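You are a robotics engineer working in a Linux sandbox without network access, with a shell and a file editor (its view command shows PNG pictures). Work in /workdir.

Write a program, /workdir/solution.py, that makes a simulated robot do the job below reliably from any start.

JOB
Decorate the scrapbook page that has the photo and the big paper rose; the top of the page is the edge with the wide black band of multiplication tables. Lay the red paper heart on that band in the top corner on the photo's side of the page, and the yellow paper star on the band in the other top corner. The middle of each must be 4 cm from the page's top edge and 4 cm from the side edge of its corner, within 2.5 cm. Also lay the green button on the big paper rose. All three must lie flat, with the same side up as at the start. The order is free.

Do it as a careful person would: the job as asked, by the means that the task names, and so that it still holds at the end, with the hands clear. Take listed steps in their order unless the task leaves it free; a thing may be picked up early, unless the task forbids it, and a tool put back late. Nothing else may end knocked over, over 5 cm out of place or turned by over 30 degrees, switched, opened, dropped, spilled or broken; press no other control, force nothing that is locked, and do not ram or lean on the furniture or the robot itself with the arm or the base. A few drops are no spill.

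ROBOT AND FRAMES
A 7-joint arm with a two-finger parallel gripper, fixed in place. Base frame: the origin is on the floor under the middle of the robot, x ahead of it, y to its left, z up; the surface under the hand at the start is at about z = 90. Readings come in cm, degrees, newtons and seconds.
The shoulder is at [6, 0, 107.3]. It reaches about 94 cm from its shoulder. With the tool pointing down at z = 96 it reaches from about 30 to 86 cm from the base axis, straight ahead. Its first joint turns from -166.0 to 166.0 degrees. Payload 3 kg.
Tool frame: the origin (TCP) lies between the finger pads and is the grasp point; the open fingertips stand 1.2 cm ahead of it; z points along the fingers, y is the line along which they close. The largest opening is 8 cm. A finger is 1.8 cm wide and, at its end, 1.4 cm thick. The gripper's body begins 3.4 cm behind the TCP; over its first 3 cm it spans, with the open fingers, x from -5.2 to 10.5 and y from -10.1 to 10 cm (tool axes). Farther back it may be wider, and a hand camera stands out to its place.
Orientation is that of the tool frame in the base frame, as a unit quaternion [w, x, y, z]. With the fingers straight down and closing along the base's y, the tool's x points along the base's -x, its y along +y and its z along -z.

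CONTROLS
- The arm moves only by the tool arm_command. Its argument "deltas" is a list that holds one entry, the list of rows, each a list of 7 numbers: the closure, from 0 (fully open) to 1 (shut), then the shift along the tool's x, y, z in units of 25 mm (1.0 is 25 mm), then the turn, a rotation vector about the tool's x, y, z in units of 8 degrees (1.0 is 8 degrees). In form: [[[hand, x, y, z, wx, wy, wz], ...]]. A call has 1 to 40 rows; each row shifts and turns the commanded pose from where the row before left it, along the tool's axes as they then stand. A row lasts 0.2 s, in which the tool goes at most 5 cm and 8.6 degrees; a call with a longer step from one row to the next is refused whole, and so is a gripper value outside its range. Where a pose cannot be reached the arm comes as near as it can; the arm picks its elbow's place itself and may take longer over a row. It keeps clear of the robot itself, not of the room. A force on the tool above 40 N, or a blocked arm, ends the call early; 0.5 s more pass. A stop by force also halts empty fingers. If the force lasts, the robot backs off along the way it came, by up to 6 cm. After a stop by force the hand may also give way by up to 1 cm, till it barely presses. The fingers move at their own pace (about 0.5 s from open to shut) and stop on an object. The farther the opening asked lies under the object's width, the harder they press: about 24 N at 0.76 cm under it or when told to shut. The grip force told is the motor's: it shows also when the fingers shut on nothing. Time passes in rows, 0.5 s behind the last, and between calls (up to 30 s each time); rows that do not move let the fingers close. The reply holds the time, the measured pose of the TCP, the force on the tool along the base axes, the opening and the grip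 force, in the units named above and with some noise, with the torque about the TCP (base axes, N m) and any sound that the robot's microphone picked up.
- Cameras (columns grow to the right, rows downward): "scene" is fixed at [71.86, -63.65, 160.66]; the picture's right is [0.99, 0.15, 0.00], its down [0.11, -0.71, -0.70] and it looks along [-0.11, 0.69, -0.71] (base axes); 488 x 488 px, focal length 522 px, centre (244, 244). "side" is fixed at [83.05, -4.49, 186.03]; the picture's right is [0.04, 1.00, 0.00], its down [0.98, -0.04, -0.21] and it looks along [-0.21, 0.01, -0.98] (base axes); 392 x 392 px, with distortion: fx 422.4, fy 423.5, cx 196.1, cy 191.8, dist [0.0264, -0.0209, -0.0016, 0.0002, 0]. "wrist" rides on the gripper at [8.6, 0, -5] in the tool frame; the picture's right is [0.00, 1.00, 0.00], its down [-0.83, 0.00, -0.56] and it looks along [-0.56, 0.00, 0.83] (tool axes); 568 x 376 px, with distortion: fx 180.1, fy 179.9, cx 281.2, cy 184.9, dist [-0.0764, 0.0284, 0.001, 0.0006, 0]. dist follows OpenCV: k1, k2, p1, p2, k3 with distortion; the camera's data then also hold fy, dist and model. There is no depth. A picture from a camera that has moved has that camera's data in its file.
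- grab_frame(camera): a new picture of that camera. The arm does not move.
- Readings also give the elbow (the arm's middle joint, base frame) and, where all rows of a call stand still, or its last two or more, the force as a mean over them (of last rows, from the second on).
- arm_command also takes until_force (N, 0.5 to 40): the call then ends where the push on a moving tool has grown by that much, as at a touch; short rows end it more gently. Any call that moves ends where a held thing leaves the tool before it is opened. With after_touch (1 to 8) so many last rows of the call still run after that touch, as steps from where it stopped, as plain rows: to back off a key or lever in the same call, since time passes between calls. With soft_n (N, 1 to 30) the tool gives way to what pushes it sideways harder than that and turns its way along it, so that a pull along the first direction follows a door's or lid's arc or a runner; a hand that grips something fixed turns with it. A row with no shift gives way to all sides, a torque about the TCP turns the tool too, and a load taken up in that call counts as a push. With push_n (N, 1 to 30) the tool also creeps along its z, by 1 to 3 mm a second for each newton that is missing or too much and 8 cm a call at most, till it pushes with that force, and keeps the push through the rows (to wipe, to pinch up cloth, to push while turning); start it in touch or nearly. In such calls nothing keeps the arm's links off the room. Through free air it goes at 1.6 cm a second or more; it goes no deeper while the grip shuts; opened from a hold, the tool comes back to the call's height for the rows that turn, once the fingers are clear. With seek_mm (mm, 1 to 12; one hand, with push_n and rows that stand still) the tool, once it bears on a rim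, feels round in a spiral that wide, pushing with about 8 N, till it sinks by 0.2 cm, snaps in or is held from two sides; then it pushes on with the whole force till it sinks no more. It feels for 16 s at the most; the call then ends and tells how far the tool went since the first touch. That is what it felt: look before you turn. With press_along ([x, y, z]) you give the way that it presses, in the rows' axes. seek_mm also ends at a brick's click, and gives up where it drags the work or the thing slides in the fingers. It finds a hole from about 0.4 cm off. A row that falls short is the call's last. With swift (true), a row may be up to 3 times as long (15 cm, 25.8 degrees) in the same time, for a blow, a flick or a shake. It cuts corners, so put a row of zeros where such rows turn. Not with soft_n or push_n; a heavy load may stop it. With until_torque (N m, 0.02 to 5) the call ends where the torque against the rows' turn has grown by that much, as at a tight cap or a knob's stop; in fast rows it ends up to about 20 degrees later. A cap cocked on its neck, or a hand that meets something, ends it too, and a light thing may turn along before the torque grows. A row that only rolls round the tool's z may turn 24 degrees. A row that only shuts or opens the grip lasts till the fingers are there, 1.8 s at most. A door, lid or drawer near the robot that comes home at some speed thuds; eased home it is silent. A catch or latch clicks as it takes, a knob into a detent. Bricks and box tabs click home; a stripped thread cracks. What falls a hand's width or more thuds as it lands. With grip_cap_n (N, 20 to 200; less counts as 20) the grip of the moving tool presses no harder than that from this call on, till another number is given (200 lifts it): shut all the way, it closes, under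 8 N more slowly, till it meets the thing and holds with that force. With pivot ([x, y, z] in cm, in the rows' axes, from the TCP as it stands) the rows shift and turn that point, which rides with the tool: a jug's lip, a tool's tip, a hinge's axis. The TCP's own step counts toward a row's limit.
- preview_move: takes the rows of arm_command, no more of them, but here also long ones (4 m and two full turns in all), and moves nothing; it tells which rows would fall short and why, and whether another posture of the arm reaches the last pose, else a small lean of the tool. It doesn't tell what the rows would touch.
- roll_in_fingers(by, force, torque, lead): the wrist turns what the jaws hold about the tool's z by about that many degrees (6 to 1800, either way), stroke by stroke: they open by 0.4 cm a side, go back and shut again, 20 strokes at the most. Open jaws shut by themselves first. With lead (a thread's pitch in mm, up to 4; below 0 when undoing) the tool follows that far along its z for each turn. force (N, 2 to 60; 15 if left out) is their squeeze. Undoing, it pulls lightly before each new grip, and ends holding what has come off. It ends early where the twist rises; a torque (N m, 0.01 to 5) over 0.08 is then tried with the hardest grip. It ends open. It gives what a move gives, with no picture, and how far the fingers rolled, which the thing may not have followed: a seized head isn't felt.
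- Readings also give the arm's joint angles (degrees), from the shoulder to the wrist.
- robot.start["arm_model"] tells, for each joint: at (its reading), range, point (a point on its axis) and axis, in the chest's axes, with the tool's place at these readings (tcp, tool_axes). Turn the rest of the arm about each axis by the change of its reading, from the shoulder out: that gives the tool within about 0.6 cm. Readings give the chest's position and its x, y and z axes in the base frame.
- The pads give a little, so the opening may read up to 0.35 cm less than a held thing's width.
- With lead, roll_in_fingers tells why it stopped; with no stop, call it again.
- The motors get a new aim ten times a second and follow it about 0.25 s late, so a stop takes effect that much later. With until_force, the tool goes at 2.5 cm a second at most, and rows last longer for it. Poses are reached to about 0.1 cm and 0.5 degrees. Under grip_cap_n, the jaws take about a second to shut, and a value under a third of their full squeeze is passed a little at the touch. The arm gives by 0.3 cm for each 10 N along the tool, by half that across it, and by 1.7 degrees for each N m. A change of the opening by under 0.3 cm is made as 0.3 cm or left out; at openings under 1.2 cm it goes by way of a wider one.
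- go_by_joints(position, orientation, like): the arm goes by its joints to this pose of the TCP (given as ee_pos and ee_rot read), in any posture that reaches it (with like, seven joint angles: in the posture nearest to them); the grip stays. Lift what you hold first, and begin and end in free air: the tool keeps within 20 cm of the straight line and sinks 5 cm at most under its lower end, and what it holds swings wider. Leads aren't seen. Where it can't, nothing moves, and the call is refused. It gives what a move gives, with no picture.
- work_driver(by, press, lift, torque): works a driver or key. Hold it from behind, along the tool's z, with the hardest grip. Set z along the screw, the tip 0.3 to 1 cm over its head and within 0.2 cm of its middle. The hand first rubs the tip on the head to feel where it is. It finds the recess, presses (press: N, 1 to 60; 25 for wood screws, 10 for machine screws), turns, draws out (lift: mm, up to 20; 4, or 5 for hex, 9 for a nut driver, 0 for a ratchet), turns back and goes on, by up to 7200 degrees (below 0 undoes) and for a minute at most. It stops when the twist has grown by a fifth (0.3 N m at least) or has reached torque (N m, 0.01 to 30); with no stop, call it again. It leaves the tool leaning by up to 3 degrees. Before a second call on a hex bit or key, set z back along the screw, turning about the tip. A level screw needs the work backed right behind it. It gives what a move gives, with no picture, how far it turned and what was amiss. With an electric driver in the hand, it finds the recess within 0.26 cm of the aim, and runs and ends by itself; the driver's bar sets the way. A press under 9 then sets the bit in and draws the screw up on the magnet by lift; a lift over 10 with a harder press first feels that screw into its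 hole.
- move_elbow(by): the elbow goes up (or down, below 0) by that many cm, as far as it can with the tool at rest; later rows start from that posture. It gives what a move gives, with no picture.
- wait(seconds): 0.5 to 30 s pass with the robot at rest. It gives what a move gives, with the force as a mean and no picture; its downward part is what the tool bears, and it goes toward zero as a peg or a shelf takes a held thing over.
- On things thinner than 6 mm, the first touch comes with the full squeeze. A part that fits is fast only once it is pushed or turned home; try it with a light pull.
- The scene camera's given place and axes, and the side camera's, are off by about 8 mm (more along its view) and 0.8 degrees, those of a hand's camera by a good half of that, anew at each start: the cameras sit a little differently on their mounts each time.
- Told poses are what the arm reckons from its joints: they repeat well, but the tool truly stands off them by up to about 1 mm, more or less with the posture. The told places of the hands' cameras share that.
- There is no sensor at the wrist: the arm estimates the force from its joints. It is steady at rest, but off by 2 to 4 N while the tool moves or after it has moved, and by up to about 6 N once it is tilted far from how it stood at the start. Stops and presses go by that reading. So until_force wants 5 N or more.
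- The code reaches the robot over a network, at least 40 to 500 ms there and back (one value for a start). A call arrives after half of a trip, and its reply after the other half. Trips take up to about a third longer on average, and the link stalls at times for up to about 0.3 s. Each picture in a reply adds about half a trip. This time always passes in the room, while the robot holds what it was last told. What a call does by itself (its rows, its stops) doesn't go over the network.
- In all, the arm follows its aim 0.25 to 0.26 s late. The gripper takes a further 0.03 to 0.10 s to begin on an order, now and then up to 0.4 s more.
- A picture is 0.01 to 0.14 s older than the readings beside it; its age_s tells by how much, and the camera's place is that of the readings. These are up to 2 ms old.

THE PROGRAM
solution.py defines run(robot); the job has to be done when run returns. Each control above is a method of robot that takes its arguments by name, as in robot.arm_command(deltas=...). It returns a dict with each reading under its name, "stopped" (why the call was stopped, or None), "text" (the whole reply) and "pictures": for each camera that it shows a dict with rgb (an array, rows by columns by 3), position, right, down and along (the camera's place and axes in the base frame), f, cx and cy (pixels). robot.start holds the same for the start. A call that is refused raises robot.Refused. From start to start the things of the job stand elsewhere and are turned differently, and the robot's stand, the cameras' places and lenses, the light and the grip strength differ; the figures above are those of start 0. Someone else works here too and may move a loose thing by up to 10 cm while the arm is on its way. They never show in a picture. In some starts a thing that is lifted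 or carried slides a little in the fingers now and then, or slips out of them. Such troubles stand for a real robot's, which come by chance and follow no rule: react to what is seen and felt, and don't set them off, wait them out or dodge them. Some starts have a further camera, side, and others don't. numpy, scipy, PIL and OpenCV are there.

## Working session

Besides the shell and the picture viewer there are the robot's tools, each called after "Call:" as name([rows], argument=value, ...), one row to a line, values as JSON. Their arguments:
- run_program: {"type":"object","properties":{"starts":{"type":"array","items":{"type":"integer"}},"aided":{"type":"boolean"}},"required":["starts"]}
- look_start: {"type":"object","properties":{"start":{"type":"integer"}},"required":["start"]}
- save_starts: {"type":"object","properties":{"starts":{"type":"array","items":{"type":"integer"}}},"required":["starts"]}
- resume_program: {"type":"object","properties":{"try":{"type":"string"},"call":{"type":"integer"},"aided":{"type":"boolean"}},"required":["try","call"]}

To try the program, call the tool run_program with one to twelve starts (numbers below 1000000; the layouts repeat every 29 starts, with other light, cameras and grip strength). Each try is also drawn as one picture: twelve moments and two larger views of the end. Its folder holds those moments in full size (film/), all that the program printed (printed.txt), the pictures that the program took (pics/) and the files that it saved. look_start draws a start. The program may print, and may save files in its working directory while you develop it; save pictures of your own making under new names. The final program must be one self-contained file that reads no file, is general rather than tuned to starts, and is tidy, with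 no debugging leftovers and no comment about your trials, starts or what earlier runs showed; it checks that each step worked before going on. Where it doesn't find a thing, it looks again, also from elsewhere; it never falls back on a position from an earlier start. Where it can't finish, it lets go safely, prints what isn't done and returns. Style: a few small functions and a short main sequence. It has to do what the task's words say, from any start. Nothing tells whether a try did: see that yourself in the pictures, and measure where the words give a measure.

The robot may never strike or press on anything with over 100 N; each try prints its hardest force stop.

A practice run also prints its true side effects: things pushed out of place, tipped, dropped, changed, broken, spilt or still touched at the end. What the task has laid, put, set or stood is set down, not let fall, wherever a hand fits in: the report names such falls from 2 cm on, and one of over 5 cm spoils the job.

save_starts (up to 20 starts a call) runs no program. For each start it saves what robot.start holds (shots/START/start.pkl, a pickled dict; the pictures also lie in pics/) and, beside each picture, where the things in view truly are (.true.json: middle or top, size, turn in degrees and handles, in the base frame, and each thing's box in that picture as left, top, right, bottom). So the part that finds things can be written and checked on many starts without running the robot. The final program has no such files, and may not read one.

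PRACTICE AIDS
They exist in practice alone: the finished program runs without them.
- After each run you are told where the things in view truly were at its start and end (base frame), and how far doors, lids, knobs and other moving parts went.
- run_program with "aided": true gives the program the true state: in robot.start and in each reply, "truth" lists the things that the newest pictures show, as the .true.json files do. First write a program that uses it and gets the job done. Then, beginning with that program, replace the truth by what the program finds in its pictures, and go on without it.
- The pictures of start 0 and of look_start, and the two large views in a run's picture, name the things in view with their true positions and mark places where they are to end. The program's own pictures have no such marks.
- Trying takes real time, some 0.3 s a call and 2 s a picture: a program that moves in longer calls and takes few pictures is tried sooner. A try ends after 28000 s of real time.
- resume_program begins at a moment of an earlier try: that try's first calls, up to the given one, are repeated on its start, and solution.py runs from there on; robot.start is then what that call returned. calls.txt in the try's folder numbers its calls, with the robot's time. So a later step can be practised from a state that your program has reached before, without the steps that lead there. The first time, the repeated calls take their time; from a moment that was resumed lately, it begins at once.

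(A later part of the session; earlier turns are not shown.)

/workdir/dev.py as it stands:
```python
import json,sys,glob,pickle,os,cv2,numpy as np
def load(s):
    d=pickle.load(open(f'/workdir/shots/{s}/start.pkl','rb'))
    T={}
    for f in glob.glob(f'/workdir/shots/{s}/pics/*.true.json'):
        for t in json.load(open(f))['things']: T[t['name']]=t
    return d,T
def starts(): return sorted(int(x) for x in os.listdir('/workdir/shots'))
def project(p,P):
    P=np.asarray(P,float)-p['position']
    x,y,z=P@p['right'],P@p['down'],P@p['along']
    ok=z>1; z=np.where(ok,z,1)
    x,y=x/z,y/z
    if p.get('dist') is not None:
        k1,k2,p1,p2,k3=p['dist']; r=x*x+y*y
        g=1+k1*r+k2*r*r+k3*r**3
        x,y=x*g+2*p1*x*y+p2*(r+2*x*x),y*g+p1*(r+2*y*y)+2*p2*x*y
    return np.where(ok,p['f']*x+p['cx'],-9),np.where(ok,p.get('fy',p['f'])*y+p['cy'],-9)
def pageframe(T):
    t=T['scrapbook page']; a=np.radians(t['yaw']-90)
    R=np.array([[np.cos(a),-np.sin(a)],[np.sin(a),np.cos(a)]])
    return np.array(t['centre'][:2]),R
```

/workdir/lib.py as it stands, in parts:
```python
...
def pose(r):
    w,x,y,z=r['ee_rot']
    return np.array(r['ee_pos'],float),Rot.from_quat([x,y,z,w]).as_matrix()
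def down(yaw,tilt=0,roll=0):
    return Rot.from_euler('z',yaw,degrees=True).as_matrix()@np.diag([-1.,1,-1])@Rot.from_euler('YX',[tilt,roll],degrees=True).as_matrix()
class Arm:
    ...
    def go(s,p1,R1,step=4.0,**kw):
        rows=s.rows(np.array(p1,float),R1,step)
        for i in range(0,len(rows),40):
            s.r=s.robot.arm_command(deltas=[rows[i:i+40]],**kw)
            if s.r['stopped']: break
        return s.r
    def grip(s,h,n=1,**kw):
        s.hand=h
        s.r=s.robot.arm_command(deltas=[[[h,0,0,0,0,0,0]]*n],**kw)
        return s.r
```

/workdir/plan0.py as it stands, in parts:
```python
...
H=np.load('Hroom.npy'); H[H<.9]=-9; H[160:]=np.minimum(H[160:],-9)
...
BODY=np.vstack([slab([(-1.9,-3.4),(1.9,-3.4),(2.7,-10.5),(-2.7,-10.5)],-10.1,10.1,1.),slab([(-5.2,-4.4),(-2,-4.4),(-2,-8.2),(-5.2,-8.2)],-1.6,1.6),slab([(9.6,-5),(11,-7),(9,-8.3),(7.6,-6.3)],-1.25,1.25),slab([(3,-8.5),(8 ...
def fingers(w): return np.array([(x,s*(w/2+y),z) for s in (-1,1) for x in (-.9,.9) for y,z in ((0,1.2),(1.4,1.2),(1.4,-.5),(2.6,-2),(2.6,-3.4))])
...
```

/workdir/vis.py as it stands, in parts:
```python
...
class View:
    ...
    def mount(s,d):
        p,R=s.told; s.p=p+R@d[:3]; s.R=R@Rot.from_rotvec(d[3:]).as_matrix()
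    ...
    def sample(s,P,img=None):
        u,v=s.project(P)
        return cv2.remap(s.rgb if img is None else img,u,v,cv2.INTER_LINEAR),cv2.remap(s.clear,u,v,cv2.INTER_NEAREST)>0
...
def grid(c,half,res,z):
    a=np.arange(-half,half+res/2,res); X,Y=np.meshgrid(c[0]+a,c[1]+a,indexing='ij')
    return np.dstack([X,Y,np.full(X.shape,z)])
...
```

```bash
cd /workdir; cat > plan2.py <<'E'
from plan0 import *
import plan0
# exact chest, stereo punch, smooth signed distance
Xg,Yg=np.meshgrid(np.arange(H.shape[0])*.25-62,np.arange(H.shape[1])*.25-42,indexing='ij')
H2=H.copy(); H2[(abs(Yg)<14)&(Xg<-33.9)]=-9; H2[(abs(Yg)<=12)&(Xg<=-34.2)&(Xg>=-45.1)]=10.4
S=H2[...,None]>=zs
SD=(ndi.distance_transform_edt(~S,sampling=.25)-ndi.distance_transform_edt(S,sampling=.25)).astype('f4'); SD-=np.sign(SD)*.125
def clear(P):
    i=(P-[-62,-42,0])*4
    return ndi.map_coordinates(SD,i.reshape(-1,3).T,order=1,mode='nearest').reshape(P.shape[:-1]).min(-1)
if __name__=='__main__':
  M=np.vstack([BODY,fingers(3.2)]);Ps=[];tags=[]
  for tilt in range(-30,46,5):
    for yaw in list(range(-140,-40,5))+list(range(40,141,5))+[0,10,20,-10,-20,180]:
        P=(M-[0,0,1.2])@down(yaw,tilt).T; F=P[-20:]; low=F[F[:,2]<F[:,2].min()+.01].mean(0); P=P-(low*[.7,.7,1] if tilt else low)
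        Ps.append(P);tags.append((yaw,tilt))
  Ps=np.array(Ps,'f4')
  for X in np.arange(-45,-30,1.):
    o=[]
    for Y in (14.5,15.5,16.5,17.5,18.3):
        c=clear(Ps+[X,Y,0]);k=c.argmax();o.append(f'{c[k]:5.2f} {str(tags[k]):12}')
    print(X,*o)
E
python3 plan2.py
```

```text
-45.0 -0.06 (85, 30)      0.38 (180, 35)     0.44 (180, 45)     0.58 (75, 5)       0.62 (-105, -5)  
-44.0 -0.32 (90, 25)      0.10 (-20, -30)   -0.06 (-20, -25)    0.13 (-95, -10)    0.40 (-105, -5)  
-43.0 -0.58 (95, 25)     -0.48 (-85, -20)   -0.39 (-90, -10)    0.06 (-95, 0)      0.25 (-110, 0)   
-42.0 -0.68 (100, 25)    -0.59 (-80, -20)   -0.39 (-90, -10)    0.06 (-95, 0)      0.15 (-110, -5)  
-41.0 -0.86 (-75, -25)   -0.92 (-90, -15)   -0.39 (-90, -10)    0.06 (-95, 0)     -0.15 (-105, -5)  
-40.0 -0.91 (-70, -25)   -0.96 (100, 20)    -0.52 (-85, -10)    0.06 (-90, -5)    -0.32 (-105, -5)  
-39.0 -0.81 (-130, -30)  -0.72 (-130, -20)  -0.55 (-85, -10)    0.06 (-90, -5)    -0.55 (-90, -5)   
-38.0 -0.85 (-120, -30)  -0.76 (-125, -20)  -0.60 (-80, -10)    0.03 (-90, -5)    -0.55 (-90, -5)   
-37.0 -0.67 (-115, -30)  -0.68 (-120, -20)  -0.62 (-65, -10)   -0.06 (-85, -5)    -0.48 (-85, 10)   
-36.0 -0.59 (-110, -30)  -0.84 (-115, -20)  -0.63 (-115, -10)  -0.11 (-80, 0)     -0.40 (-85, 10)   
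-35.0 -0.55 (-105, -30)  -0.54 (0, 45)      -0.52 (0, 45)      -0.06 (-75, 0)     -0.26 (-80, 10)   
-34.0 -0.41 (-100, -25)  -0.16 (0, 45)      -0.16 (0, 45)      -0.05 (-75, 5)     -0.13 (-75, 10)   
-33.0  0.04 (0, 45)       0.41 (0, 45)       0.13 (0, 45)       0.01 (-85, 10)     0.08 (-80, 10)   
-32.0  0.81 (10, 45)      0.88 (0, 45)       0.42 (0, 45)       0.52 (-85, 10)     0.12 (-80, 10)   
-31.0  1.74 (10, 45)      1.73 (10, 45)      1.23 (-10, 45)     1.06 (-10, 45)     1.06 (-10, 45)   
```

```bash
cd /workdir; cat > plan3.py <<'E'
from plan2 import *
from scipy.optimize import minimize
Ps=[];tags=[]
def shape(w,yaw,tilt,roll):
    P=np.vstack([BODY,fingers(w)])@down(yaw,tilt,roll).T; F=P[-20:]; k=F[:,2].argmin(); return P-F[k]+[0,0,.3]
for w in (8,):
  for tilt in range(-30,50,5):
    for roll in range(-45,46,5):
      for yaw in list(range(-120,-59,10))+list(range(60,121,10)):
        if (yaw<0)!=(tilt<5): continue
        P=shape(w,yaw,tilt,roll)
        if P[:-20,2].min()>.7: Ps.append(P);tags.append((yaw,tilt,roll))
Ps=np.array(Ps,'f4');print(Ps.shape)
for X in np.arange(-43,-31,1.):
    o=[]
    for Y in (15,16,17,18):
        c=clear(Ps+[X,Y,0])
        k=c.argmax()
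        def f(a):
            P=shape(8,*a); return -min(clear(P+[X,Y,0]),P[:-20,2].min()-.2)
        r=minimize(f,tags[k],method='Nelder-Mead',options=dict(initial_simplex=np.array(tags[k])+np.vstack([np.zeros(3),4*np.eye(3)]),maxfev=150))
        o.append(f'{-r.fun:5.2f} {str(r.x.round().astype(int)):16}')
    print(X,*o)
E
python3 plan3.py
```

```text
(1680, 1116, 3)
-43.0  1.29 [77 25  0]        1.69 [-90  -7   0]     1.53 [-99  -4   0]     0.99 [74  2 -1]      
-42.0  1.26 [79 24  0]        1.59 [85 11  0]        1.44 [86  1  0]        0.84 [-94  -8 -36]   
-41.0  1.00 [78 21  0]        1.30 [78 14  0]        1.31 [80  3  0]        0.88 [-85  -8 -30]   
-40.0  0.56 [ 90  21 -23]     0.70 [102  21  35]     0.78 [-79 -15 -36]     0.84 [-81  -8 -37]   
-39.0  0.44 [ 95  20 -24]     0.42 [-109    0   11]  0.72 [-109   -4    0]  0.53 [-82  -7 -40]   
-38.0  0.34 [73 25  6]        0.41 [-114    0   16]  0.53 [-110   -6   15]  0.33 [-70  -6 -38]   
-37.0  0.66 [85 22  0]        0.26 [-107    0   11]  0.40 [-103   -9   16]  0.22 [-86  -4 -40]   
-36.0  1.27 [-90   0   0]     1.36 [-91  -9   0]     1.34 [-90   0   0]     0.21 [-86  -4 -36]   
-35.0  1.28 [-90   0  -1]     1.63 [-90  -7   0]     1.38 [-89  -1  -6]     0.21 [-85  -4 -37]   
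-34.0  1.30 [-92   0   0]     1.63 [-91  -7  -1]     1.45 [91  0  0]        0.45 [-76  -3 -30]   
-33.0  1.37 [-94   0   0]     1.63 [-91  -6  -1]     1.45 [-90   0   0]     0.90 [-66  -2  37]   
-32.0  1.43 [-92 -15  -1]     1.63 [-90  -6  -1]     1.48 [-87  -1   0]     1.25 [107   0   0]   
```

```bash
cd /workdir
cat lib.py > solution.py; cat >> solution.py <<'E'
def run(robot):
    a=Arm(robot); out=open('log.txt','w')
    def log(*x): print(*x,file=out,flush=True)
    def st(tag,r): log(tag,r['ee_pos'],r['ft_force'],r['gripper_width'],r['gripper_force'],(r['stopped'] or '')[:60],r['t'])
    def truth(): 
        f=robot.grab_frame(camera='wrist'); return {t['name']:t for t in f['truth']}
    T={t['name']:t for t in robot.start['truth']}
    def drag(n,yaw,tilt,off,d):
        c=np.array(T[n]['centre']); R=down(yaw,tilt); a.hand=0
        p=c-R@[0,off,1.2]; 
        a.go([p[0],p[1],105],R); a.go([p[0],p[1],92.6],R)
        st('touch',a.go([p[0],p[1],90.8],R,step=.15,until_force=6))
        p,_=pose(a.r)
        st('press',a.go(p-[0,0,.12],R))
        p,_=pose(a.r)
        st('drag',a.go(p+d-[0,0,.12],R,step=.5))
        p,_=pose(a.r); a.go(p+[0,0,5],R)
        t=truth()[n]; log(n,c,'->',t); T[n]=t
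    def move(n,yaw,w,goal):
        c=np.array(T[n]['centre']); R=down(yaw); a.hand=1-(w+1.4)/8
        a.go([c[0],c[1],105],R); a.go([c[0],c[1],93],R); truth()
        st('touch',a.go([c[0],c[1],90.8],R,step=.15,until_force=6))
        st('grip',a.grip(1,2,grip_cap_n=20))
        st('lift',a.go([c[0],c[1],93],R,step=.5)); log(truth().get(n))
        st('carry',a.go([*goal,93],R,step=2))
        st('touch',a.go([*goal,90.8],R,step=.15,until_force=6))
        st('open',a.grip(1-(w+1.)/8,2))
        a.go([*goal,97],R); log(truth().get(n))
    a.go([55,0,115],down(0))
    drag('button',60,0,5.0,[4,-4,0])
    drag('paper star',0,30,4.7,[3,0,0]) if 0 else drag('paper star',90,10,-4.7,[3,3,0])
    move('paper heart',T['paper heart']['yaw']+135+90,3.5,(69,6))
    y=(T['paper star']['yaw'])%36+72
    move('paper star',y+18,3.8,(69,-16))
    move('button',120,1.9,(75.5,-5.5))
    a.go([60,0,115],down(90)); a.go([66,-5,105],down(0,20)); truth()
E
```

```text
(no output)
```

Call:
run_program(starts=[0], aided=true)

```text
start 0: the program ran to its end; ended at 82 s after 54 calls; force stops 4, the hardest at 205 N; side effects: button tipped; gem tipped; button was pushed out of place; trim chest was pushed out of place; gem was pushed out of place; picture: runs/006_start0/film.png
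truly, at the start (base frame, cm): paper heart middle [62.4, -16.5, 90.1], turned -119.0 degrees; scrapbook page middle [80.0, -5.0, 90.0], turned 90.0 degrees; paper star middle [56.7, -1.2, 90.1], turned 36.0 degrees; button middle [51.0, 14.6, 90.1], turned 147.0 degrees; paper rose middle [78.9, -7.1, 90.3], turned 90.0 degrees; tags drawer middle [41.0, 2.9, 97.0], slid to 0.0 (shut 0.0, open 7.5); gems drawer middle [41.0, -5.0, 97.0], slid to 0.0 (shut 0.0, open 7.5); trim chest middle [40.3, -5.0, 95.2], turned 90.0 degrees; buttons drawer middle [41.0, -12.9, 97.0], slid to 0.0 (shut 0.0, open 7.5); scraps drawer middle [41.0, 2.9, 92.0], slid to 0.0 (shut 0.0, open 7.5); spares drawer middle [41.0, -5.0, 92.0], slid to 0.0 (shut 0.0, open 7.5); studs drawer middle [41.0, -12.9, 92.0], slid to 0.0 (shut 0.0, open 7.5); hole punch lever middle [42.5, 20.1, 95.8], turned to -0.0 degrees (shut 0.0, open 16.0); hole punch middle [41.5, 20.0, 91.9], turned 95.0 degrees; tiny paper scrap middle [56.7, 15.6, 90.0], turned 90.0 degrees; checked paper scrap middle [62.0, 18.0, 90.2], turned 90.0 degrees
truly, at the end (base frame, cm): paper heart middle [68.5, 5.8, 90.2], turned -116.0 degrees; scrapbook page middle [80.0, -5.0, 90.0], turned 90.0 degrees; paper star middle [68.9, -16.0, 90.2], turned 36.0 degrees; button middle [47.2, 10.1, 90.1], turned 148.0 degrees; paper rose middle [78.9, -7.1, 90.3], turned 90.0 degrees; tags drawer middle [53.5, -2.9, 97.0], slid to 0.0 (shut 0.0, open 7.5); scraps drawer middle [53.5, -3.0, 92.0], slid to 0.0 (shut 0.0, open 7.5); gems drawer middle [50.0, -10.0, 97.0], slid to 0.0 (shut 0.0, open 7.5); trim chest middle [49.4, -9.7, 95.2], turned 64.0 degrees; spares drawer middle [50.0, -10.0, 92.0], slid to 0.0 (shut 0.0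, open 7.5); buttons drawer middle [46.5, -17.0, 97.0], slid to 0.0 (shut 0.0, open 7.5); park photo middle [84.8, -0.8, 90.1], turned 90.0 degrees; tape runner middle [55.9, -23.2, 90.8], turned 12.0 degrees; studs drawer middle [46.5, -17.0, 92.0], slid to 0.0 (shut 0.0, open 7.5); tiny paper scrap middle [56.7, 15.6, 90.0], turned 90.0 degrees; checked paper scrap middle [62.0, 18.0, 90.2], turned 90.0 degrees
truly, parts that move: tags drawer slides from 0 (shut) to 75 (open) mm: 0 at the start, 0 to 0 on the way, 0 at the end; gems drawer slides from 0 (shut) to 75 (open) mm: 0 at the start, 0 to 0 on the way, 0 at the end; buttons drawer slides from 0 (shut) to 75 (open) mm: 0 at the start, 0 to 0 on the way, 0 at the end; scraps drawer slides from 0 (shut) to 75 (open) mm: 0 at the start, 0 to 0 on the way, 0 at the end; spares drawer slides from 0 (shut) to 75 (open) mm: 0 at the start, 0 to 0 on the way, 0 at the end; studs drawer slides from 0 (shut) to 75 (open) mm: 0 at the start, 0 to 0 on the way, 0 at the end; hole punch lever turns from 0 (shut) to 16 (open) degrees: -0 at the start, -0 to 1.6 on the way, -0 at the end; pearl mist pump slides from 0 (shut) to 5 (open) mm: -0 at the start, -0 to -0 on the way, -0 at the end
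```

```bash
cd /workdir; cut -c1-230 runs/006_start0/log.txt; cat runs/006_start0/calls.txt | cut -c1-150 | grep -v "arm_command$" | head -30
```

```text
touch [55.54, 12.11, 92.24] [0.5, -0.4, 0.2] 8.0 0.0 stopped in row 7: the force on the tool changed by as much a 7.2
press [55.59, 12.11, 92.23] [0.5, -0.2, 0.1] 8.0 0.1  8.0
drag [59.62, 8.15, 92.05] [0.2, 0.5, 0.7] 8.0 0.0  11.1
button [51.  14.6 90.1] -> {'name': 'button', 'centre': [47.2, 10.1, 90.1], 'size': [1.9, 1.9, 0.3], 'yaw': 148.0, 'tilt': 0, 'foot_top_z': [90.0, 90.3]}
touch [52.08, -0.88, 97.19] [0.2, -0.3, 1.4] 8.0 0.1 stopped in row 3: the force on the tool changed by as much a 16.5
press [52.07, -0.88, 97.27] [-1.7, -0.7, 5.8] 8.0 0.0  17.4
drag [55.13, 2.16, 97.03] [0.6, -1.2, 2.3] 8.0 0.1  19.8
paper star [56.7 -1.2 90.1] -> {'name': 'paper star', 'centre': [56.7, -1.2, 90.1], 'size': [4.0, 3.8, 0.3], 'yaw': 36.0, 'tilt': 0, 'foot_top_z': [90.0, 90.3]}
touch [62.45, -16.47, 91.32] [0.4, -0.3, 0.2] 4.9 0.0 stopped in row 15: the force on the tool changed by as much  27.9
grip [62.44, -16.56, 91.33] [0.3, -0.2, 0.0] 3.4 19.0  29.6
lift [62.4, -16.46, 92.98] [0.0, 0.3, 0.0] 3.4 18.5  31.0
{'name': 'paper heart', 'centre': [61.9, -16.8, 91.8], 'size': [3.7, 4.0, 0.3], 'yaw': -116.0, 'tilt': 0, 'foot_top_z': [91.6, 91.9]}
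carry [69.0, 6.04, 93.14] [-0.4, -0.2, -0.6] 3.4 18.5  34.3
touch [69.0, 6.0, 91.39] [-0.5, -1.0, 0.3] 3.4 18.1 stopped in row 13: the force on the tool changed by as much  37.6
open [69.0, 6.0, 91.38] [-0.6, -1.0, 0.2] 4.51 0.1  38.8
{'name': 'paper heart', 'centre': [68.5, 5.8, 90.2], 'size': [3.7, 4.0, 0.3], 'yaw': -116.0, 'tilt': 0, 'foot_top_z': [90.1, 90.4]}
touch [56.85, -1.21, 91.24] [-0.8, -0.6, 0.4] 5.2 0.2 stopped in row 16: the force on the tool changed by as much  47.1
grip [56.76, -1.26, 91.25] [-0.2, -0.6, -0.2] 3.86 18.0  48.6
lift [56.75, -1.16, 93.02] [-1.3, -1.0, -1.2] 3.86 18.3  50.0
{'name': 'paper star', 'centre': [56.6, -1.1, 91.9], 'size': [4.0, 3.8, 0.3], 'yaw': 36.0, 'tilt': 0, 'foot_top_z': [91.7, 92.1]}
carry [68.9, -16.04, 93.0] [0.2, -1.1, 0.1] 3.86 19.0  52.9
touch [69.12, -15.99, 91.32] [0.2, -0.7, 0.4] 3.86 18.7 stopped in row 15: the force on the tool changed by as much  56.5
open [69.02, -16.02, 91.32] [0.1, -0.3, -0.8] 4.76 0.1  58.0
{'name': 'paper star', 'centre': [68.9, -16.0, 90.2], 'size': [4.0, 3.8, 0.3], 'yaw': 36.0, 'tilt': 0, 'foot_top_z': [90.1, 90.4]}
touch [47.26, 10.11, 96.95] [0.7, 0.3, 1.3] 3.31 0.0 stopped in row 3: the force on the tool changed by as much a 65.1
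grip [47.29, 10.22, 96.98] [0.2, -0.5, 0.7] 0.0 19.0  67.8
lift [47.37, 10.15, 96.82] [-0.8, 2.3, 1.7] 0.0 0.2 stopped in row 5: the force on the tool passed its limit at  69.3
{'name': 'button', 'centre': [47.2, 10.1, 90.1], 'size': [1.9, 1.9, 0.3], 'yaw': 148.0, 'tilt': 0, 'foot_top_z': [90.0, 90.3]}
carry [62.06, 2.15, 96.61] [0.6, -0.4, 0.7] 0.0 0.0 stopped in row 11: the force on the tool passed its limit at 72.2
touch [62.32, 2.11, 96.67] [-1.2, 0.9, 2.8] 0.0 0.1 stopped in row 4: the force on the tool changed by as much a 73.6
open [62.33, 2.1, 96.66] [-0.1, 0.6, 2.8] 2.9 0.0  74.9
{'name': 'button', 'centre': [47.2, 10.1, 90.1], 'size': [1.9, 1.9, 0.3], 'yaw': 148.0, 'tilt': 0, 'foot_top_z': [90.0, 90.3]}
8 12.2 s grab_frame
15 21.0 s grab_frame
18 24.2 s grab_frame
22 31.2 s grab_frame
27 40.0 s grab_frame
30 43.2 s grab_frame
34 50.1 s grab_frame
39 59.1 s grab_frame
42 63.8 s grab_frame
46 69.4 s grab_frame
51 76.6 s grab_frame
54 81.9 s grab_frame
```

View /workdir/runs/006_start0/film.png

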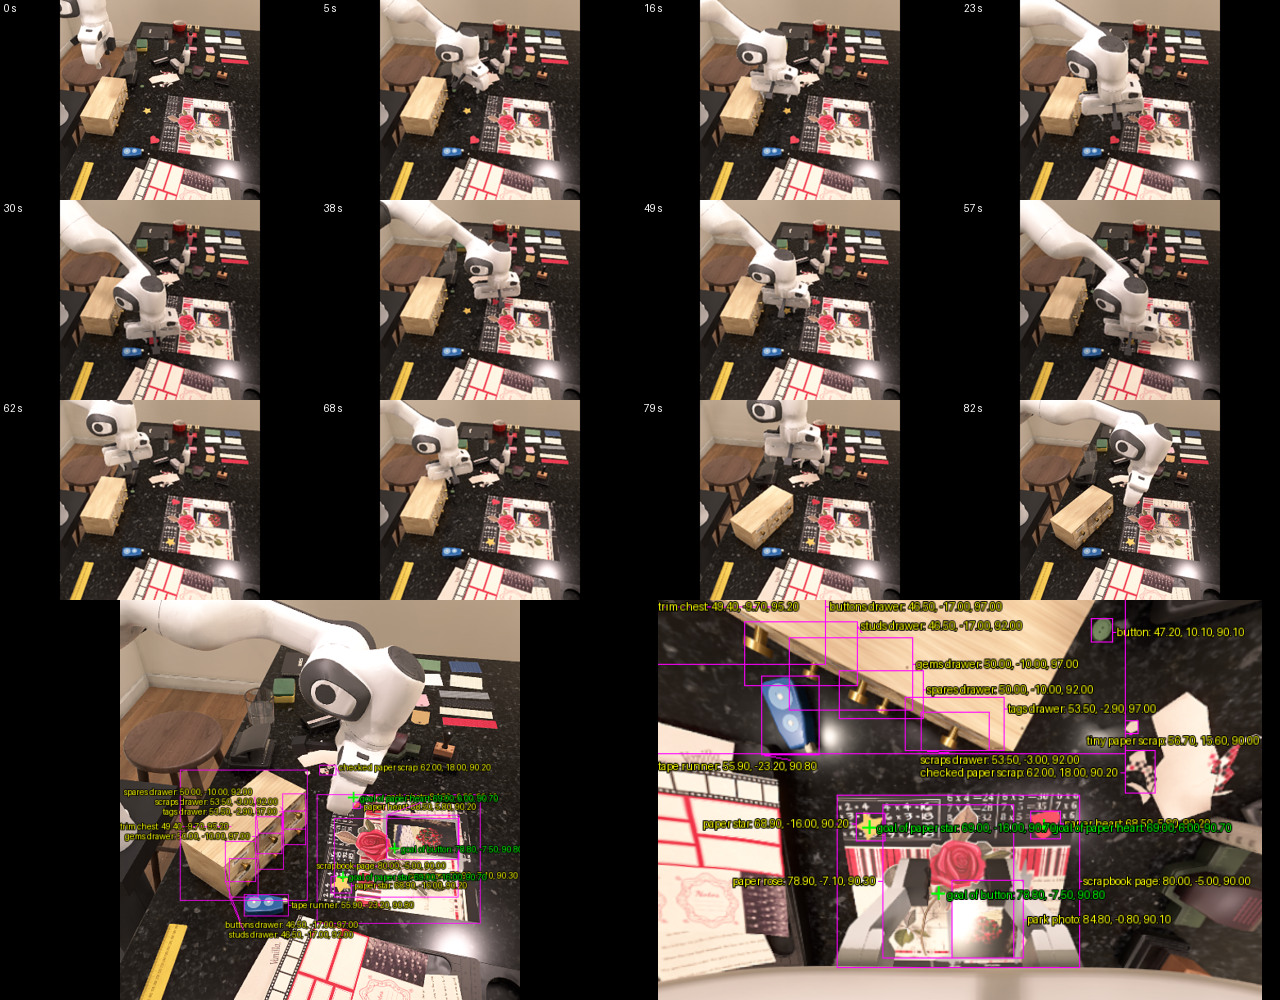

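```bash
cd /workdir
cat lib.py > solution.py; cat >> solution.py <<'E'
def run(robot):
    a=Arm(robot); out=open('log.txt','w')
    def log(*x): print(*x,file=out,flush=True)
    def st(tag,r): log(tag,r['ee_pos'],r['ft_force'],r['gripper_width'],r['gripper_force'],(r['stopped'] or '')[:20],r['t'])
    T={t['name']:t for t in robot.start['truth']}
    def truth(n): 
        f=robot.grab_frame(camera='wrist'); T.update({t['name']:t for t in f['truth']}); t=T[n]; log('  ',n,t['centre'],t['yaw'],t['tilt'],t['foot_top_z'])
    def drag(n,yaw,tilt,off,d,press,**kw):
        R=down(yaw,tilt); a.hand=0
        for z in (103,94):
            p=np.array(T[n]['centre'])-R@[-.9*np.sign(tilt),off,1.2]; 
            assert not a.go([p[0],p[1],z],R,until_force=10)['stopped']; truth(n)
        st('touch',a.go([p[0],p[1],90.8],R,step=.15,until_force=6))
        p,_=pose(a.r); assert p[2]<92
        if press: st('press',a.go(p-[0,0,press],R))
        rows=a.rows(pose(a.r)[0]+d,R,.4)
        a.r=robot.arm_command(deltas=[rows],**kw); st('drag',a.r)
        p,_=pose(a.r); a.go(p+[0,0,3],R); truth(n)
    def move(n,yaw,w,goal):
        R=down(yaw); a.hand=1-(w+1.4)/8
        for z in (103,94):
            c=T[n]['centre']; assert not a.go([c[0],c[1],z],R,until_force=10)['stopped']; truth(n)
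        st('touch',a.go([c[0],c[1],90.8],R,step=.15,until_force=6)); assert a.r['ee_pos'][2]<92
        st('grip',a.grip(1,2,grip_cap_n=20))
        st('lift',a.go([c[0],c[1],93],R,step=.5)); truth(n)
        st('carry',a.go([*goal,93],R,step=2,until_force=10))
        st('touch',a.go([*goal,90.8],R,step=.15,until_force=6))
        st('open',a.grip(1-(w+1.)/8,2))
        a.go([*goal,97],R); truth(n)
    a.go([55,0,115],down(0)); a.go([58,0,112],down(90)); a.go([58,0,112],down(180))
    drag('button',180,0,4.7,[0,4,0],0)
    drag('button',180,0,4.7,[0,3,0],.15)
    drag('button',180,0,4.7,[0,3,0],0,push_n=4)
    drag('button',180,0,5.9,[0,3,0],0,push_n=4)
    drag('button',180,-15,5.2,[3,0,0],0,push_n=4)
    drag('paper star',180,-25,-4.7,[0,4,0],0,push_n=4)
    drag('paper heart',180,0,5.7,[-3,3,0],0,push_n=4)
    move('button',180,1.9,(76.8,-6.3))
    a.go([60,0,112],down(90)); a.go([62,-5,105],down(0,20)); a.go([74,-5,104],down(0,15)); truth('button')
    pickle.dump((pose(a.r),robot.grab_frame(camera='wrist')['pictures']['wrist']),open('page.pkl','wb'))
E
```

```text
(no output)
```

Call:
run_program(starts=[2], aided=true)

```text
start 2: the program ran to its end; ended at 176 s after 78 calls; force stops 0; side effects: none; picture: runs/007_start2/film.png
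truly, at the start (base frame, cm): paper heart middle [61.7, -14.2, 90.1], turned 176.0 degrees; scrapbook page middle [80.0, -5.0, 90.0], turned 90.0 degrees; paper star middle [60.0, 7.1, 90.1], turned -160.0 degrees; button middle [57.3, -15.0, 90.1], turned 16.0 degrees; paper rose middle [78.9, -7.2, 90.3], turned 90.0 degrees; hole punch lever middle [42.5, 20.1, 95.8], turned to -0.0 degrees (shut 0.0, open 16.0); tags drawer middle [41.0, 2.9, 97.0], slid to 0.0 (shut 0.0, open 7.5); hole punch middle [41.5, 20.0, 91.9], turned 95.0 degrees; water glass middle [40.0, 35.0, 94.6], turned 90.0 degrees; scraps drawer middle [41.0, 2.9, 92.0], slid to 0.0 (shut 0.0, open 7.5); gems drawer middle [41.0, -5.0, 97.0], slid to 0.0 (shut 0.0, open 7.5); trim chest middle [40.3, -5.0, 95.2], turned 90.0 degrees; spares drawer middle [41.0, -5.0, 92.0], slid to 0.0 (shut 0.0, open 7.5); tiny paper scrap middle [56.7, 15.6, 90.0], turned 90.0 degrees; buttons drawer middle [41.0, -12.9, 97.0], slid to 0.0 (shut 0.0, open 7.5); large paper scrap middle [61.2, 22.8, 90.2], turned 90.0 degrees
truly, at the end (base frame, cm): paper heart middle [61.6, -14.1, 90.1], turned 176.0 degrees; scrapbook page middle [80.0, -5.1, 90.0], turned 90.0 degrees; paper star middle [60.0, 7.3, 90.1], turned -160.0 degrees; button middle [76.8, -6.4, 90.7], turned 17.0 degrees; paper rose middle [78.9, -7.3, 90.4], turned 90.0 degrees; park photo middle [84.8, -0.9, 90.1], turned 90.0 degrees; small foam square middle [61.6, -22.6, 90.1], turned 125.0 degrees; curved paper scrap middle [64.8, 18.0, 90.2], turned 90.0 degrees; tape runner middle [55.9, -23.2, 90.8], turned 12.0 degrees; checked paper scrap middle [62.0, 17.9, 90.2], turned 90.0 degrees; tiny paper scrap middle [56.7, 15.6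, 90.0], turned 90.0 degrees; large paper scrap middle [61.2, 22.8, 90.2], turned 90.0 degrees; gems drawer middle [41.0, -5.0, 97.0], slid to 0.0 (shut 0.0, open 7.5); clear cap middle [69.4, 28.8, 100.2], turned 38.0 degrees; pearl mist pump middle [69.4, 28.8, 100.3], slid to -0.0 (shut 0.0, open 0.5); tags drawer middle [41.0, 2.9, 97.0], slid to 0.0 (shut 0.0, open 7.5)
truly, parts that move: hole punch lever turns from 0 (shut) to 16 (open) degrees: -0 at the start, -0 to -0 on the way, -0 at the end; tags drawer slides from 0 (shut) to 75 (open) mm: 0 at the start, 0 to 0 on the way, 0 at the end; scraps drawer slides from 0 (shut) to 75 (open) mm: 0 at the start, 0 to 0 on the way, 0 at the end; gems drawer slides from 0 (shut) to 75 (open) mm: 0 at the start, 0 to 0 on the way, 0 at the end; spares drawer slides from 0 (shut) to 75 (open) mm: 0 at the start, 0 to 0 on the way, 0 at the end; buttons drawer slides from 0 (shut) to 75 (open) mm: 0 at the start, 0 to 0 on the way, 0 at the end; studs drawer slides from 0 (shut) to 75 (open) mm: 0 at the start, 0 to 0 on the way, 0 at the end; border punch lever turns from 0 (shut) to 14 (open) degrees: -0 at the start, -0 to -0 on the way, -0 at the end
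```

```bash
cd /workdir; cut -c1-130 runs/007_start2/log.txt | uniq; python3 - <<'E'
import pickle
from vis import *
t,p=pickle.load(open('runs/007_start2/page.pkl','rb'))
v=View(p,t); im,ok=v.sample(grid([80,-5],17,.045,90.2)); im=im[...,::-1].copy()
for i in range(-15,16,5):
    k=int((i+17)/.045)
    cv2.line(im,(k,0),(k,12),(0,255,0));cv2.line(im,(0,k),(12,k),(0,255,0));cv2.putText(im,str(i),(k+2,22),0,.4,(0,255,0));cv2.putText(im,str(i),(14,k+4),0,.4,(0,255,0))
L,T,_=pickle.load(open('runs/005_start19/views.pkl','rb'))
v=View(L[1]['pic']); v.mount(np.load('runs/005_start19/cal.npy')[:6]); im2,ok=v.sample(grid([75,-5],17,.045,90.1)); im2=im2[...,::-1].copy()
for i in range(-15,16,5):
    for j in range(-15,16,5): cv2.circle(im2,(int((i+17)/.045),int((j+17)/.045)),2,(0,255,0),-1)
cv2.imwrite('m.png',np.hstack([im,im2]))
E
```

```text
   button [57.3, -15.0, 90.1] 16.0 0 [90.0, 90.3]
touch [57.44, -10.32, 91.51] [-1.4, -0.9, -0.6] 7.99 0.0 stopped in row 20: t 24.2
drag [57.38, -6.35, 91.51] [-1.5, 0.3, -0.6] 7.99 0.0  26.9
   button [57.3, -14.5, 90.1] 16.0 0 [90.0, 90.3]
touch [57.31, -9.77, 91.56] [-1.5, 1.0, 0.4] 7.99 0.1 stopped in row 20: t 41.9
press [57.33, -9.77, 91.55] [-1.5, 1.4, 2.3] 7.99 0.1  42.8
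drag [57.27, -6.85, 91.54] [-0.6, -1.5, 2.8] 7.99 0.0  45.1
   button [57.4, -11.7, 90.1] 16.0 0 [90.0, 90.3]
touch [57.46, -6.97, 91.54] [-2.3, 0.6, -0.3] 7.99 0.1 stopped in row 21: t 60.1
drag [57.41, -4.1, 91.53] [-0.5, -4.5, 3.2] 7.99 0.0  62.4
   button [57.4, -8.8, 90.1] 16.0 0 [90.0, 90.3]
touch [57.45, -2.95, 91.49] [-2.6, 0.4, 0.9] 7.99 0.2 stopped in row 22: t 77.6
drag [57.48, -0.02, 91.46] [-1.0, -1.9, 4.1] 7.99 0.0  79.9
   button [57.5, -6.1, 90.1] 17.0 0 [90.0, 90.3]
touch [57.0, -0.96, 91.72] [-3.2, -0.8, 0.9] 7.99 0.1 stopped in row 19: t 94.5
drag [59.8, -0.95, 91.67] [-5.6, 0.2, 7.4] 7.99 0.1  96.8
   button [60.3, -6.1, 90.1] 17.0 0 [90.0, 90.3]
   paper star [60.0, 7.1, 90.1] -160.0 0 [90.0, 90.3]
touch [59.73, 2.3, 91.76] [0.3, 0.8, 0.8] 7.99 0.0 stopped in row 19: t 111.6
drag [59.55, 6.13, 91.54] [-2.9, -4.3, 5.8] 7.92 0.2  114.3
   paper star [60.0, 7.3, 90.1] -160.0 0 [90.0, 90.3]
   paper heart [61.7, -14.2, 90.1] 176.0 0 [90.0, 90.3]
touch [61.75, -8.45, 91.54] [-1.1, 0.4, -0.3] 7.99 0.1 stopped in row 20: t 132.5
drag [58.9, -5.52, 91.25] [2.4, -1.8, 8.5] 7.99 0.3  135.5
   paper heart [61.6, -14.1, 90.1] 176.0 0 [90.0, 90.3]
   button [60.3, -6.1, 90.1] 17.0 0 [90.0, 90.3]
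touch [60.3, -6.16, 91.26] [-1.8, 0.8, 0.1] 3.3 0.1 stopped in row 22: t 150.7
grip [60.29, -6.16, 91.26] [-1.5, 0.8, -0.3] 1.77 17.4  152.9
lift [60.37, -6.04, 93.02] [-1.7, -0.7, -2.1] 1.77 17.7  154.4
   button [60.4, -6.1, 91.9] 17.0 1 [91.7, 92.1]
carry [76.74, -6.34, 92.99] [-2.3, -1.3, -2.1] 1.77 16.8  161.9
touch [76.78, -6.36, 91.84] [-2.1, 0.3, -0.4] 1.77 17.8 stopped in row 12: t 164.9
open [76.78, -6.33, 91.88] [-1.6, 0.7, -0.2] 2.86 0.0  166.2
   button [76.8, -6.4, 90.7] 17.0 0 [90.6, 90.9]
```

View /workdir/m.png

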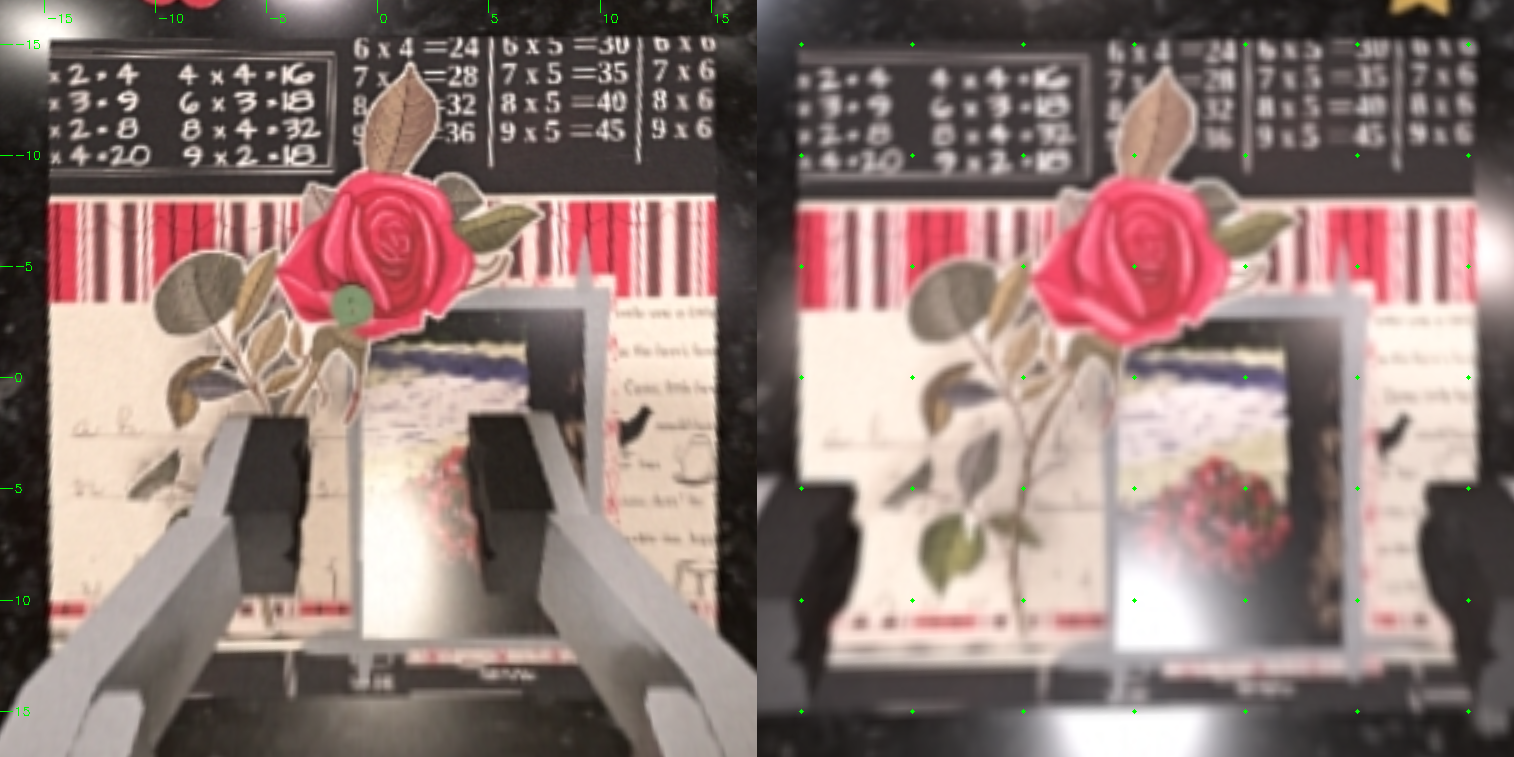

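```bash
cd /workdir
cat lib.py > solution.py; cat >> solution.py <<'E'
def run(robot):
    a=Arm(robot); out=open('log.txt','w')
    def log(*x): print(*x,file=out,flush=True)
    T={t['name']:t for t in robot.start['truth']}
    def truth(n): 
        f=robot.grab_frame(camera='wrist'); T.update({t['name']:t for t in f['truth']}); t=T[n]; return t['centre'],t['yaw'],t['tilt']
    def move(n,beta,shift,w,tilt,err,goal):
        a.hand=1-(w+1.2)/8
        for z in (103,94):
            t=T[n]; ax=np.radians(t['yaw']+(90 if 'star' in n else 0))
            period=72 if 'star' in n else 180
            k=np.round((180-(np.degrees(ax)+beta-90))/period); yaw=np.degrees(ax)+beta-90+k*period
            if 'star' in n: ax+=np.radians(k*period)
            R=down(yaw,tilt); xh=down(yaw)[:,0]
            c=np.array(t['centre'])+shift*np.array([np.cos(ax),np.sin(ax),0])+err*xh
            th=np.radians(abs(tilt)); s=min(.9,.085*(1/np.tan(th)-np.tan(th))) if tilt else 0
            c=c-R@[-.9*np.sign(tilt),0,1.2]-np.sign(tilt)*s*xh
            assert not a.go([c[0],c[1],z],R,until_force=10 if z<100 else 30)['stopped']; t0=truth(n)
        z=a.go([c[0],c[1],90.8],R,step=.15,until_force=6)['ee_pos'][2]; assert z<92
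        w1=a.grip(1,2,grip_cap_n=20)['gripper_width']
        r=a.go([c[0],c[1],93],R,step=.5); t1=truth(n)
        g=c[:2]+np.array(goal)-t['centre'][:2]
        r=a.go([*g,93],R,step=2,until_force=10); w2=r['gripper_width']
        z2=a.go([*g,90.8],R,step=.15,until_force=6)['ee_pos'][2]
        a.grip(1-(w2+1.)/8,2)
        a.go([*g,97],R); log(n,beta,tilt,err,'yaw',round(yaw),'z',z,z2,'w',w1,w2,t0,t1,truth(n))
    a.go([55,0,115],down(0)); a.go([58,0,112],down(90)); a.go([58,0,112],down(180))
    G=(58.5,-2)
    for tilt,err in [(0,0),(-10,0),(-20,.15),(-30,-.15),(10,0)]: move('paper star',90,-.5 if tilt else .3,4,tilt,err,G)
    move('paper star',90,-.5,4,-25,0,(62,4)); 
E
cat > t3.py <<'E'
from dev import *
from vis import View,grid
import sys
for n in ['paper heart','paper star','button']:
    C=[]
    for s in starts():
        d,T=load(s)
        for cam in ['scene','side','wrist']:
            tj={t['name']:t for t in json.load(open(f'shots/{s}/pics/000_{cam}.true.json'))['things']}
            if n not in tj or 'box' not in tj[n]: continue
            l,t,r,b=tj[n]['box']; u,v=(l+r)//2,(t+b)//2
            if r-l<6: continue
            c=np.median(d['pictures'][cam]['rgb'][v-1:v+2,u-1:u+2].reshape(-1,3),0); C.append((c,cam,s))
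    import colorsys
    hsv=np.array([colorsys.rgb_to_hsv(*(c/255)) for c,_,_ in C]); hsv[:,0]=(hsv[:,0]*360+60)%360-60
    print(n,len(C)); print(np.percentile(hsv,[0,5,25,50,75,95,100],axis=0).round(2).T)
    if n=='button': print([(cam,s,c.astype(int).tolist()) for (c,cam,s),h in zip(C,hsv) if cam=='wrist' or h[0]<70 or h[1]<.15])
E
python3 t3.py
```

```text
paper heart 53
[[-10.06  -7.8   -6.99  -6.28  -5.52  -4.3    1.15]
 [  0.57   0.66   0.68   0.7    0.72   0.73   0.74]
 [  0.66   0.73   0.78   0.84   0.92   0.98   1.  ]]
paper star 54
[[36.33 37.48 38.6  40.15 41.33 44.77 51.5 ]
 [ 0.5   0.52  0.57  0.59  0.61  0.64  0.66]
 [ 0.71  0.82  0.88  0.92  0.98  1.    1.  ]]
button 56
[[nan nan nan nan nan nan nan]
 [nan nan nan nan nan nan nan]
 [nan nan nan nan nan nan nan]]
[('wrist', 0, [170, 173, 152]), ('wrist', 1, [130, 149, 111]), ('side', 2, [131, 144, 123]), ('wrist', 2, [117, 134, 101]), ('wrist', 3, [142, 157, 128]), ('wrist', 4, [-9223372036854775808, -9223372036854775808, -9223372036854775808]), ('wrist', 6, [120, 135, 103]), ('wrist', 8, [168, 194, 165]), ('wrist', 10, [153, 183, 145]), ('wrist', 11, [107, 119, 89]), ('wrist', 12, [127, 140, 105]), ('side', 13, [197, 202, 189]), ('wrist', 13, [209, 225, 204]), ('wrist', 14, [132, 149, 113]), ('wrist', 15, [-9223372036854775808, -9223372036854775808, -9223372036854775808]), ('wrist', 16, [142, 160, 123]), ('side', 17, [183, 203, 178]), ('wrist', 17, [251, 247, 243]), ('wrist', 18, [172, 196, 173])]
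numpy/_core/fromnumeric.py:3860: RuntimeWarning: Mean of empty slice.
  return _methods._mean(a, axis=axis, dtype=dtype,
numpy/_core/_methods.py:136: RuntimeWarning: invalid value encountered in divide
  ret = um.true_divide(
/workdir/t3.py:17: RuntimeWarning: invalid value encountered in cast
  if n=='button': print([(cam,s,c.astype(int).tolist()) for (c,cam,s),h in zip(C,hsv) if cam=='wrist' or h[0]<70 or h[1]<.15])
```

Call:
run_program(starts=[0], aided=true)

```text
start 0: the program crashed; ended at 70 s after 32 calls; force stops 0; side effects: trim chest is still touched; picture: runs/008_start0/film.png
truly, at the start (base frame, cm): paper heart middle [62.4, -16.5, 90.1], turned -119.0 degrees; scrapbook page middle [80.0, -5.0, 90.0], turned 90.0 degrees; paper star middle [56.7, -1.2, 90.1], turned 36.0 degrees; button middle [51.0, 14.6, 90.1], turned 147.0 degrees; paper rose middle [78.9, -7.1, 90.3], turned 90.0 degrees; tags drawer middle [41.0, 2.9, 97.0], slid to 0.0 (shut 0.0, open 7.5); gems drawer middle [41.0, -5.0, 97.0], slid to 0.0 (shut 0.0, open 7.5); trim chest middle [40.3, -5.0, 95.2], turned 90.0 degrees; buttons drawer middle [41.0, -12.9, 97.0], slid to 0.0 (shut 0.0, open 7.5); scraps drawer middle [41.0, 2.9, 92.0], slid to 0.0 (shut 0.0, open 7.5); spares drawer middle [41.0, -5.0, 92.0], slid to 0.0 (shut 0.0, open 7.5); studs drawer middle [41.0, -12.9, 92.0], slid to 0.0 (shut 0.0, open 7.5); hole punch lever middle [42.5, 20.1, 95.8], turned to -0.0 degrees (shut 0.0, open 16.0); hole punch middle [41.5, 20.0, 91.9], turned 95.0 degrees; tiny paper scrap middle [56.7, 15.6, 90.0], turned 90.0 degrees; checked paper scrap middle [62.0, 18.0, 90.2], turned 90.0 degrees
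truly, at the end (base frame, cm): paper heart middle [62.4, -16.5, 90.1], turned -119.0 degrees; scrapbook page middle [80.0, -5.0, 90.0], turned 90.0 degrees; paper star middle [47.9, -11.3, 90.1], turned -83.0 degrees; button middle [51.0, 14.6, 90.1], turned 147.0 degrees; paper rose middle [78.9, -7.1, 90.3], turned 90.0 degrees; buttons drawer middle [41.0, -12.9, 97.0], slid to 0.0 (shut 0.0, open 7.5); gems drawer middle [41.0, -5.0, 97.0], slid to 0.0 (shut 0.0, open 7.5); studs drawer middle [41.0, -12.9, 92.0], slid to 0.0 (shut 0.0, open 7.5); trim chest middle [40.3, -5.0, 95.2], turned 90.0 degrees; spares drawer middle [41.0, -5.0, 92.0], slid to 0.0 (shut 0.0, open 7.5); tags drawer middle [41.0, 2.9, 97.0], slid to 0.0 (shut 0.0, open 7.5); tape runner middle [55.9, -23.2, 90.8], turned 12.0 degrees; scraps drawer middle [41.0, 2.9, 92.0], slid to 0.0 (shut 0.0, open 7.5); script paper middle [61.0, -36.4, 92.3], its own corners [[63.4, -43.3, 92.4], [66.7, -31.8, 92.5], [58.5, -29.5, 92.1], [55.3, -41.0, 91.6]], 100% lying open; tiny paper scrap middle [56.7, 15.6, 90.0], turned 90.0 degrees; hole punch lever middle [42.5, 20.1, 95.8], turned to -0.0 degrees (shut 0.0, open 16.0)
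truly, parts that move: tags drawer slides from 0 (shut) to 75 (open) mm: 0 at the start, 0 to 0 on the way, 0 at the end; gems drawer slides from 0 (shut) to 75 (open) mm: 0 at the start, 0 to 0 on the way, 0 at the end; buttons drawer slides from 0 (shut) to 75 (open) mm: 0 at the start, 0 to 0 on the way, 0 at the end; scraps drawer slides from 0 (shut) to 75 (open) mm: 0 at the start, 0 to 0 on the way, 0 at the end; spares drawer slides from 0 (shut) to 75 (open) mm: 0 at the start, 0 to 0 on the way, 0 at the end; studs drawer slides from 0 (shut) to 75 (open) mm: 0 at the start, 0 to 0 on the way, 0 at the end; hole punch lever turns from 0 (shut) to 16 (open) degrees: -0 at the start, -0 to -0 on the way, -0 at the end
Traceback (most recent call last):
  File "solution.py", line 59, in run
    for tilt,err in [(0,0),(-10,0),(-20,.15),(-30,-.15),(10,0)]: move('paper star',90,-.5 if tilt else .3,4,tilt,err,G)
                                                                 ~~~~^^^^^^^^^^^^^^^^^^^^^^^^^^^^^^^^^^^^^^^^^^^^^^^^^^
  File "solution.py", line 48, in move
    assert not a.go([c[0],c[1],z],R,until_force=10 if z<100 else 30)['stopped']; t0=truth(n)
           ^^^^^^^^^^^^^^^^^^^^^^^^^^^^^^^^^^^^^^^^^^^^^^^^^^^^^^^^^^^^^^^^^^^^
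AssertionError
```

```bash
cd /workdir; cat runs/008_start0/log.txt
```

```text
paper star 90 0 0 yaw 198 z 91.23 91.23 w 3.86 3.86 ([56.7, -1.2, 90.1], 36.0, 0) ([56.7, -1.0, 91.9], 34.0, 0) ([58.5, -1.8, 90.1], 33.0, 0)
paper star 90 -10 0 yaw 195 z 91.36 91.37 w 0.94 0.0 ([58.5, -1.8, 90.1], 33.0, 0) ([47.9, -11.3, 90.1], -83.0, 0) ([47.9, -11.3, 90.1], -83.0, 0)
```

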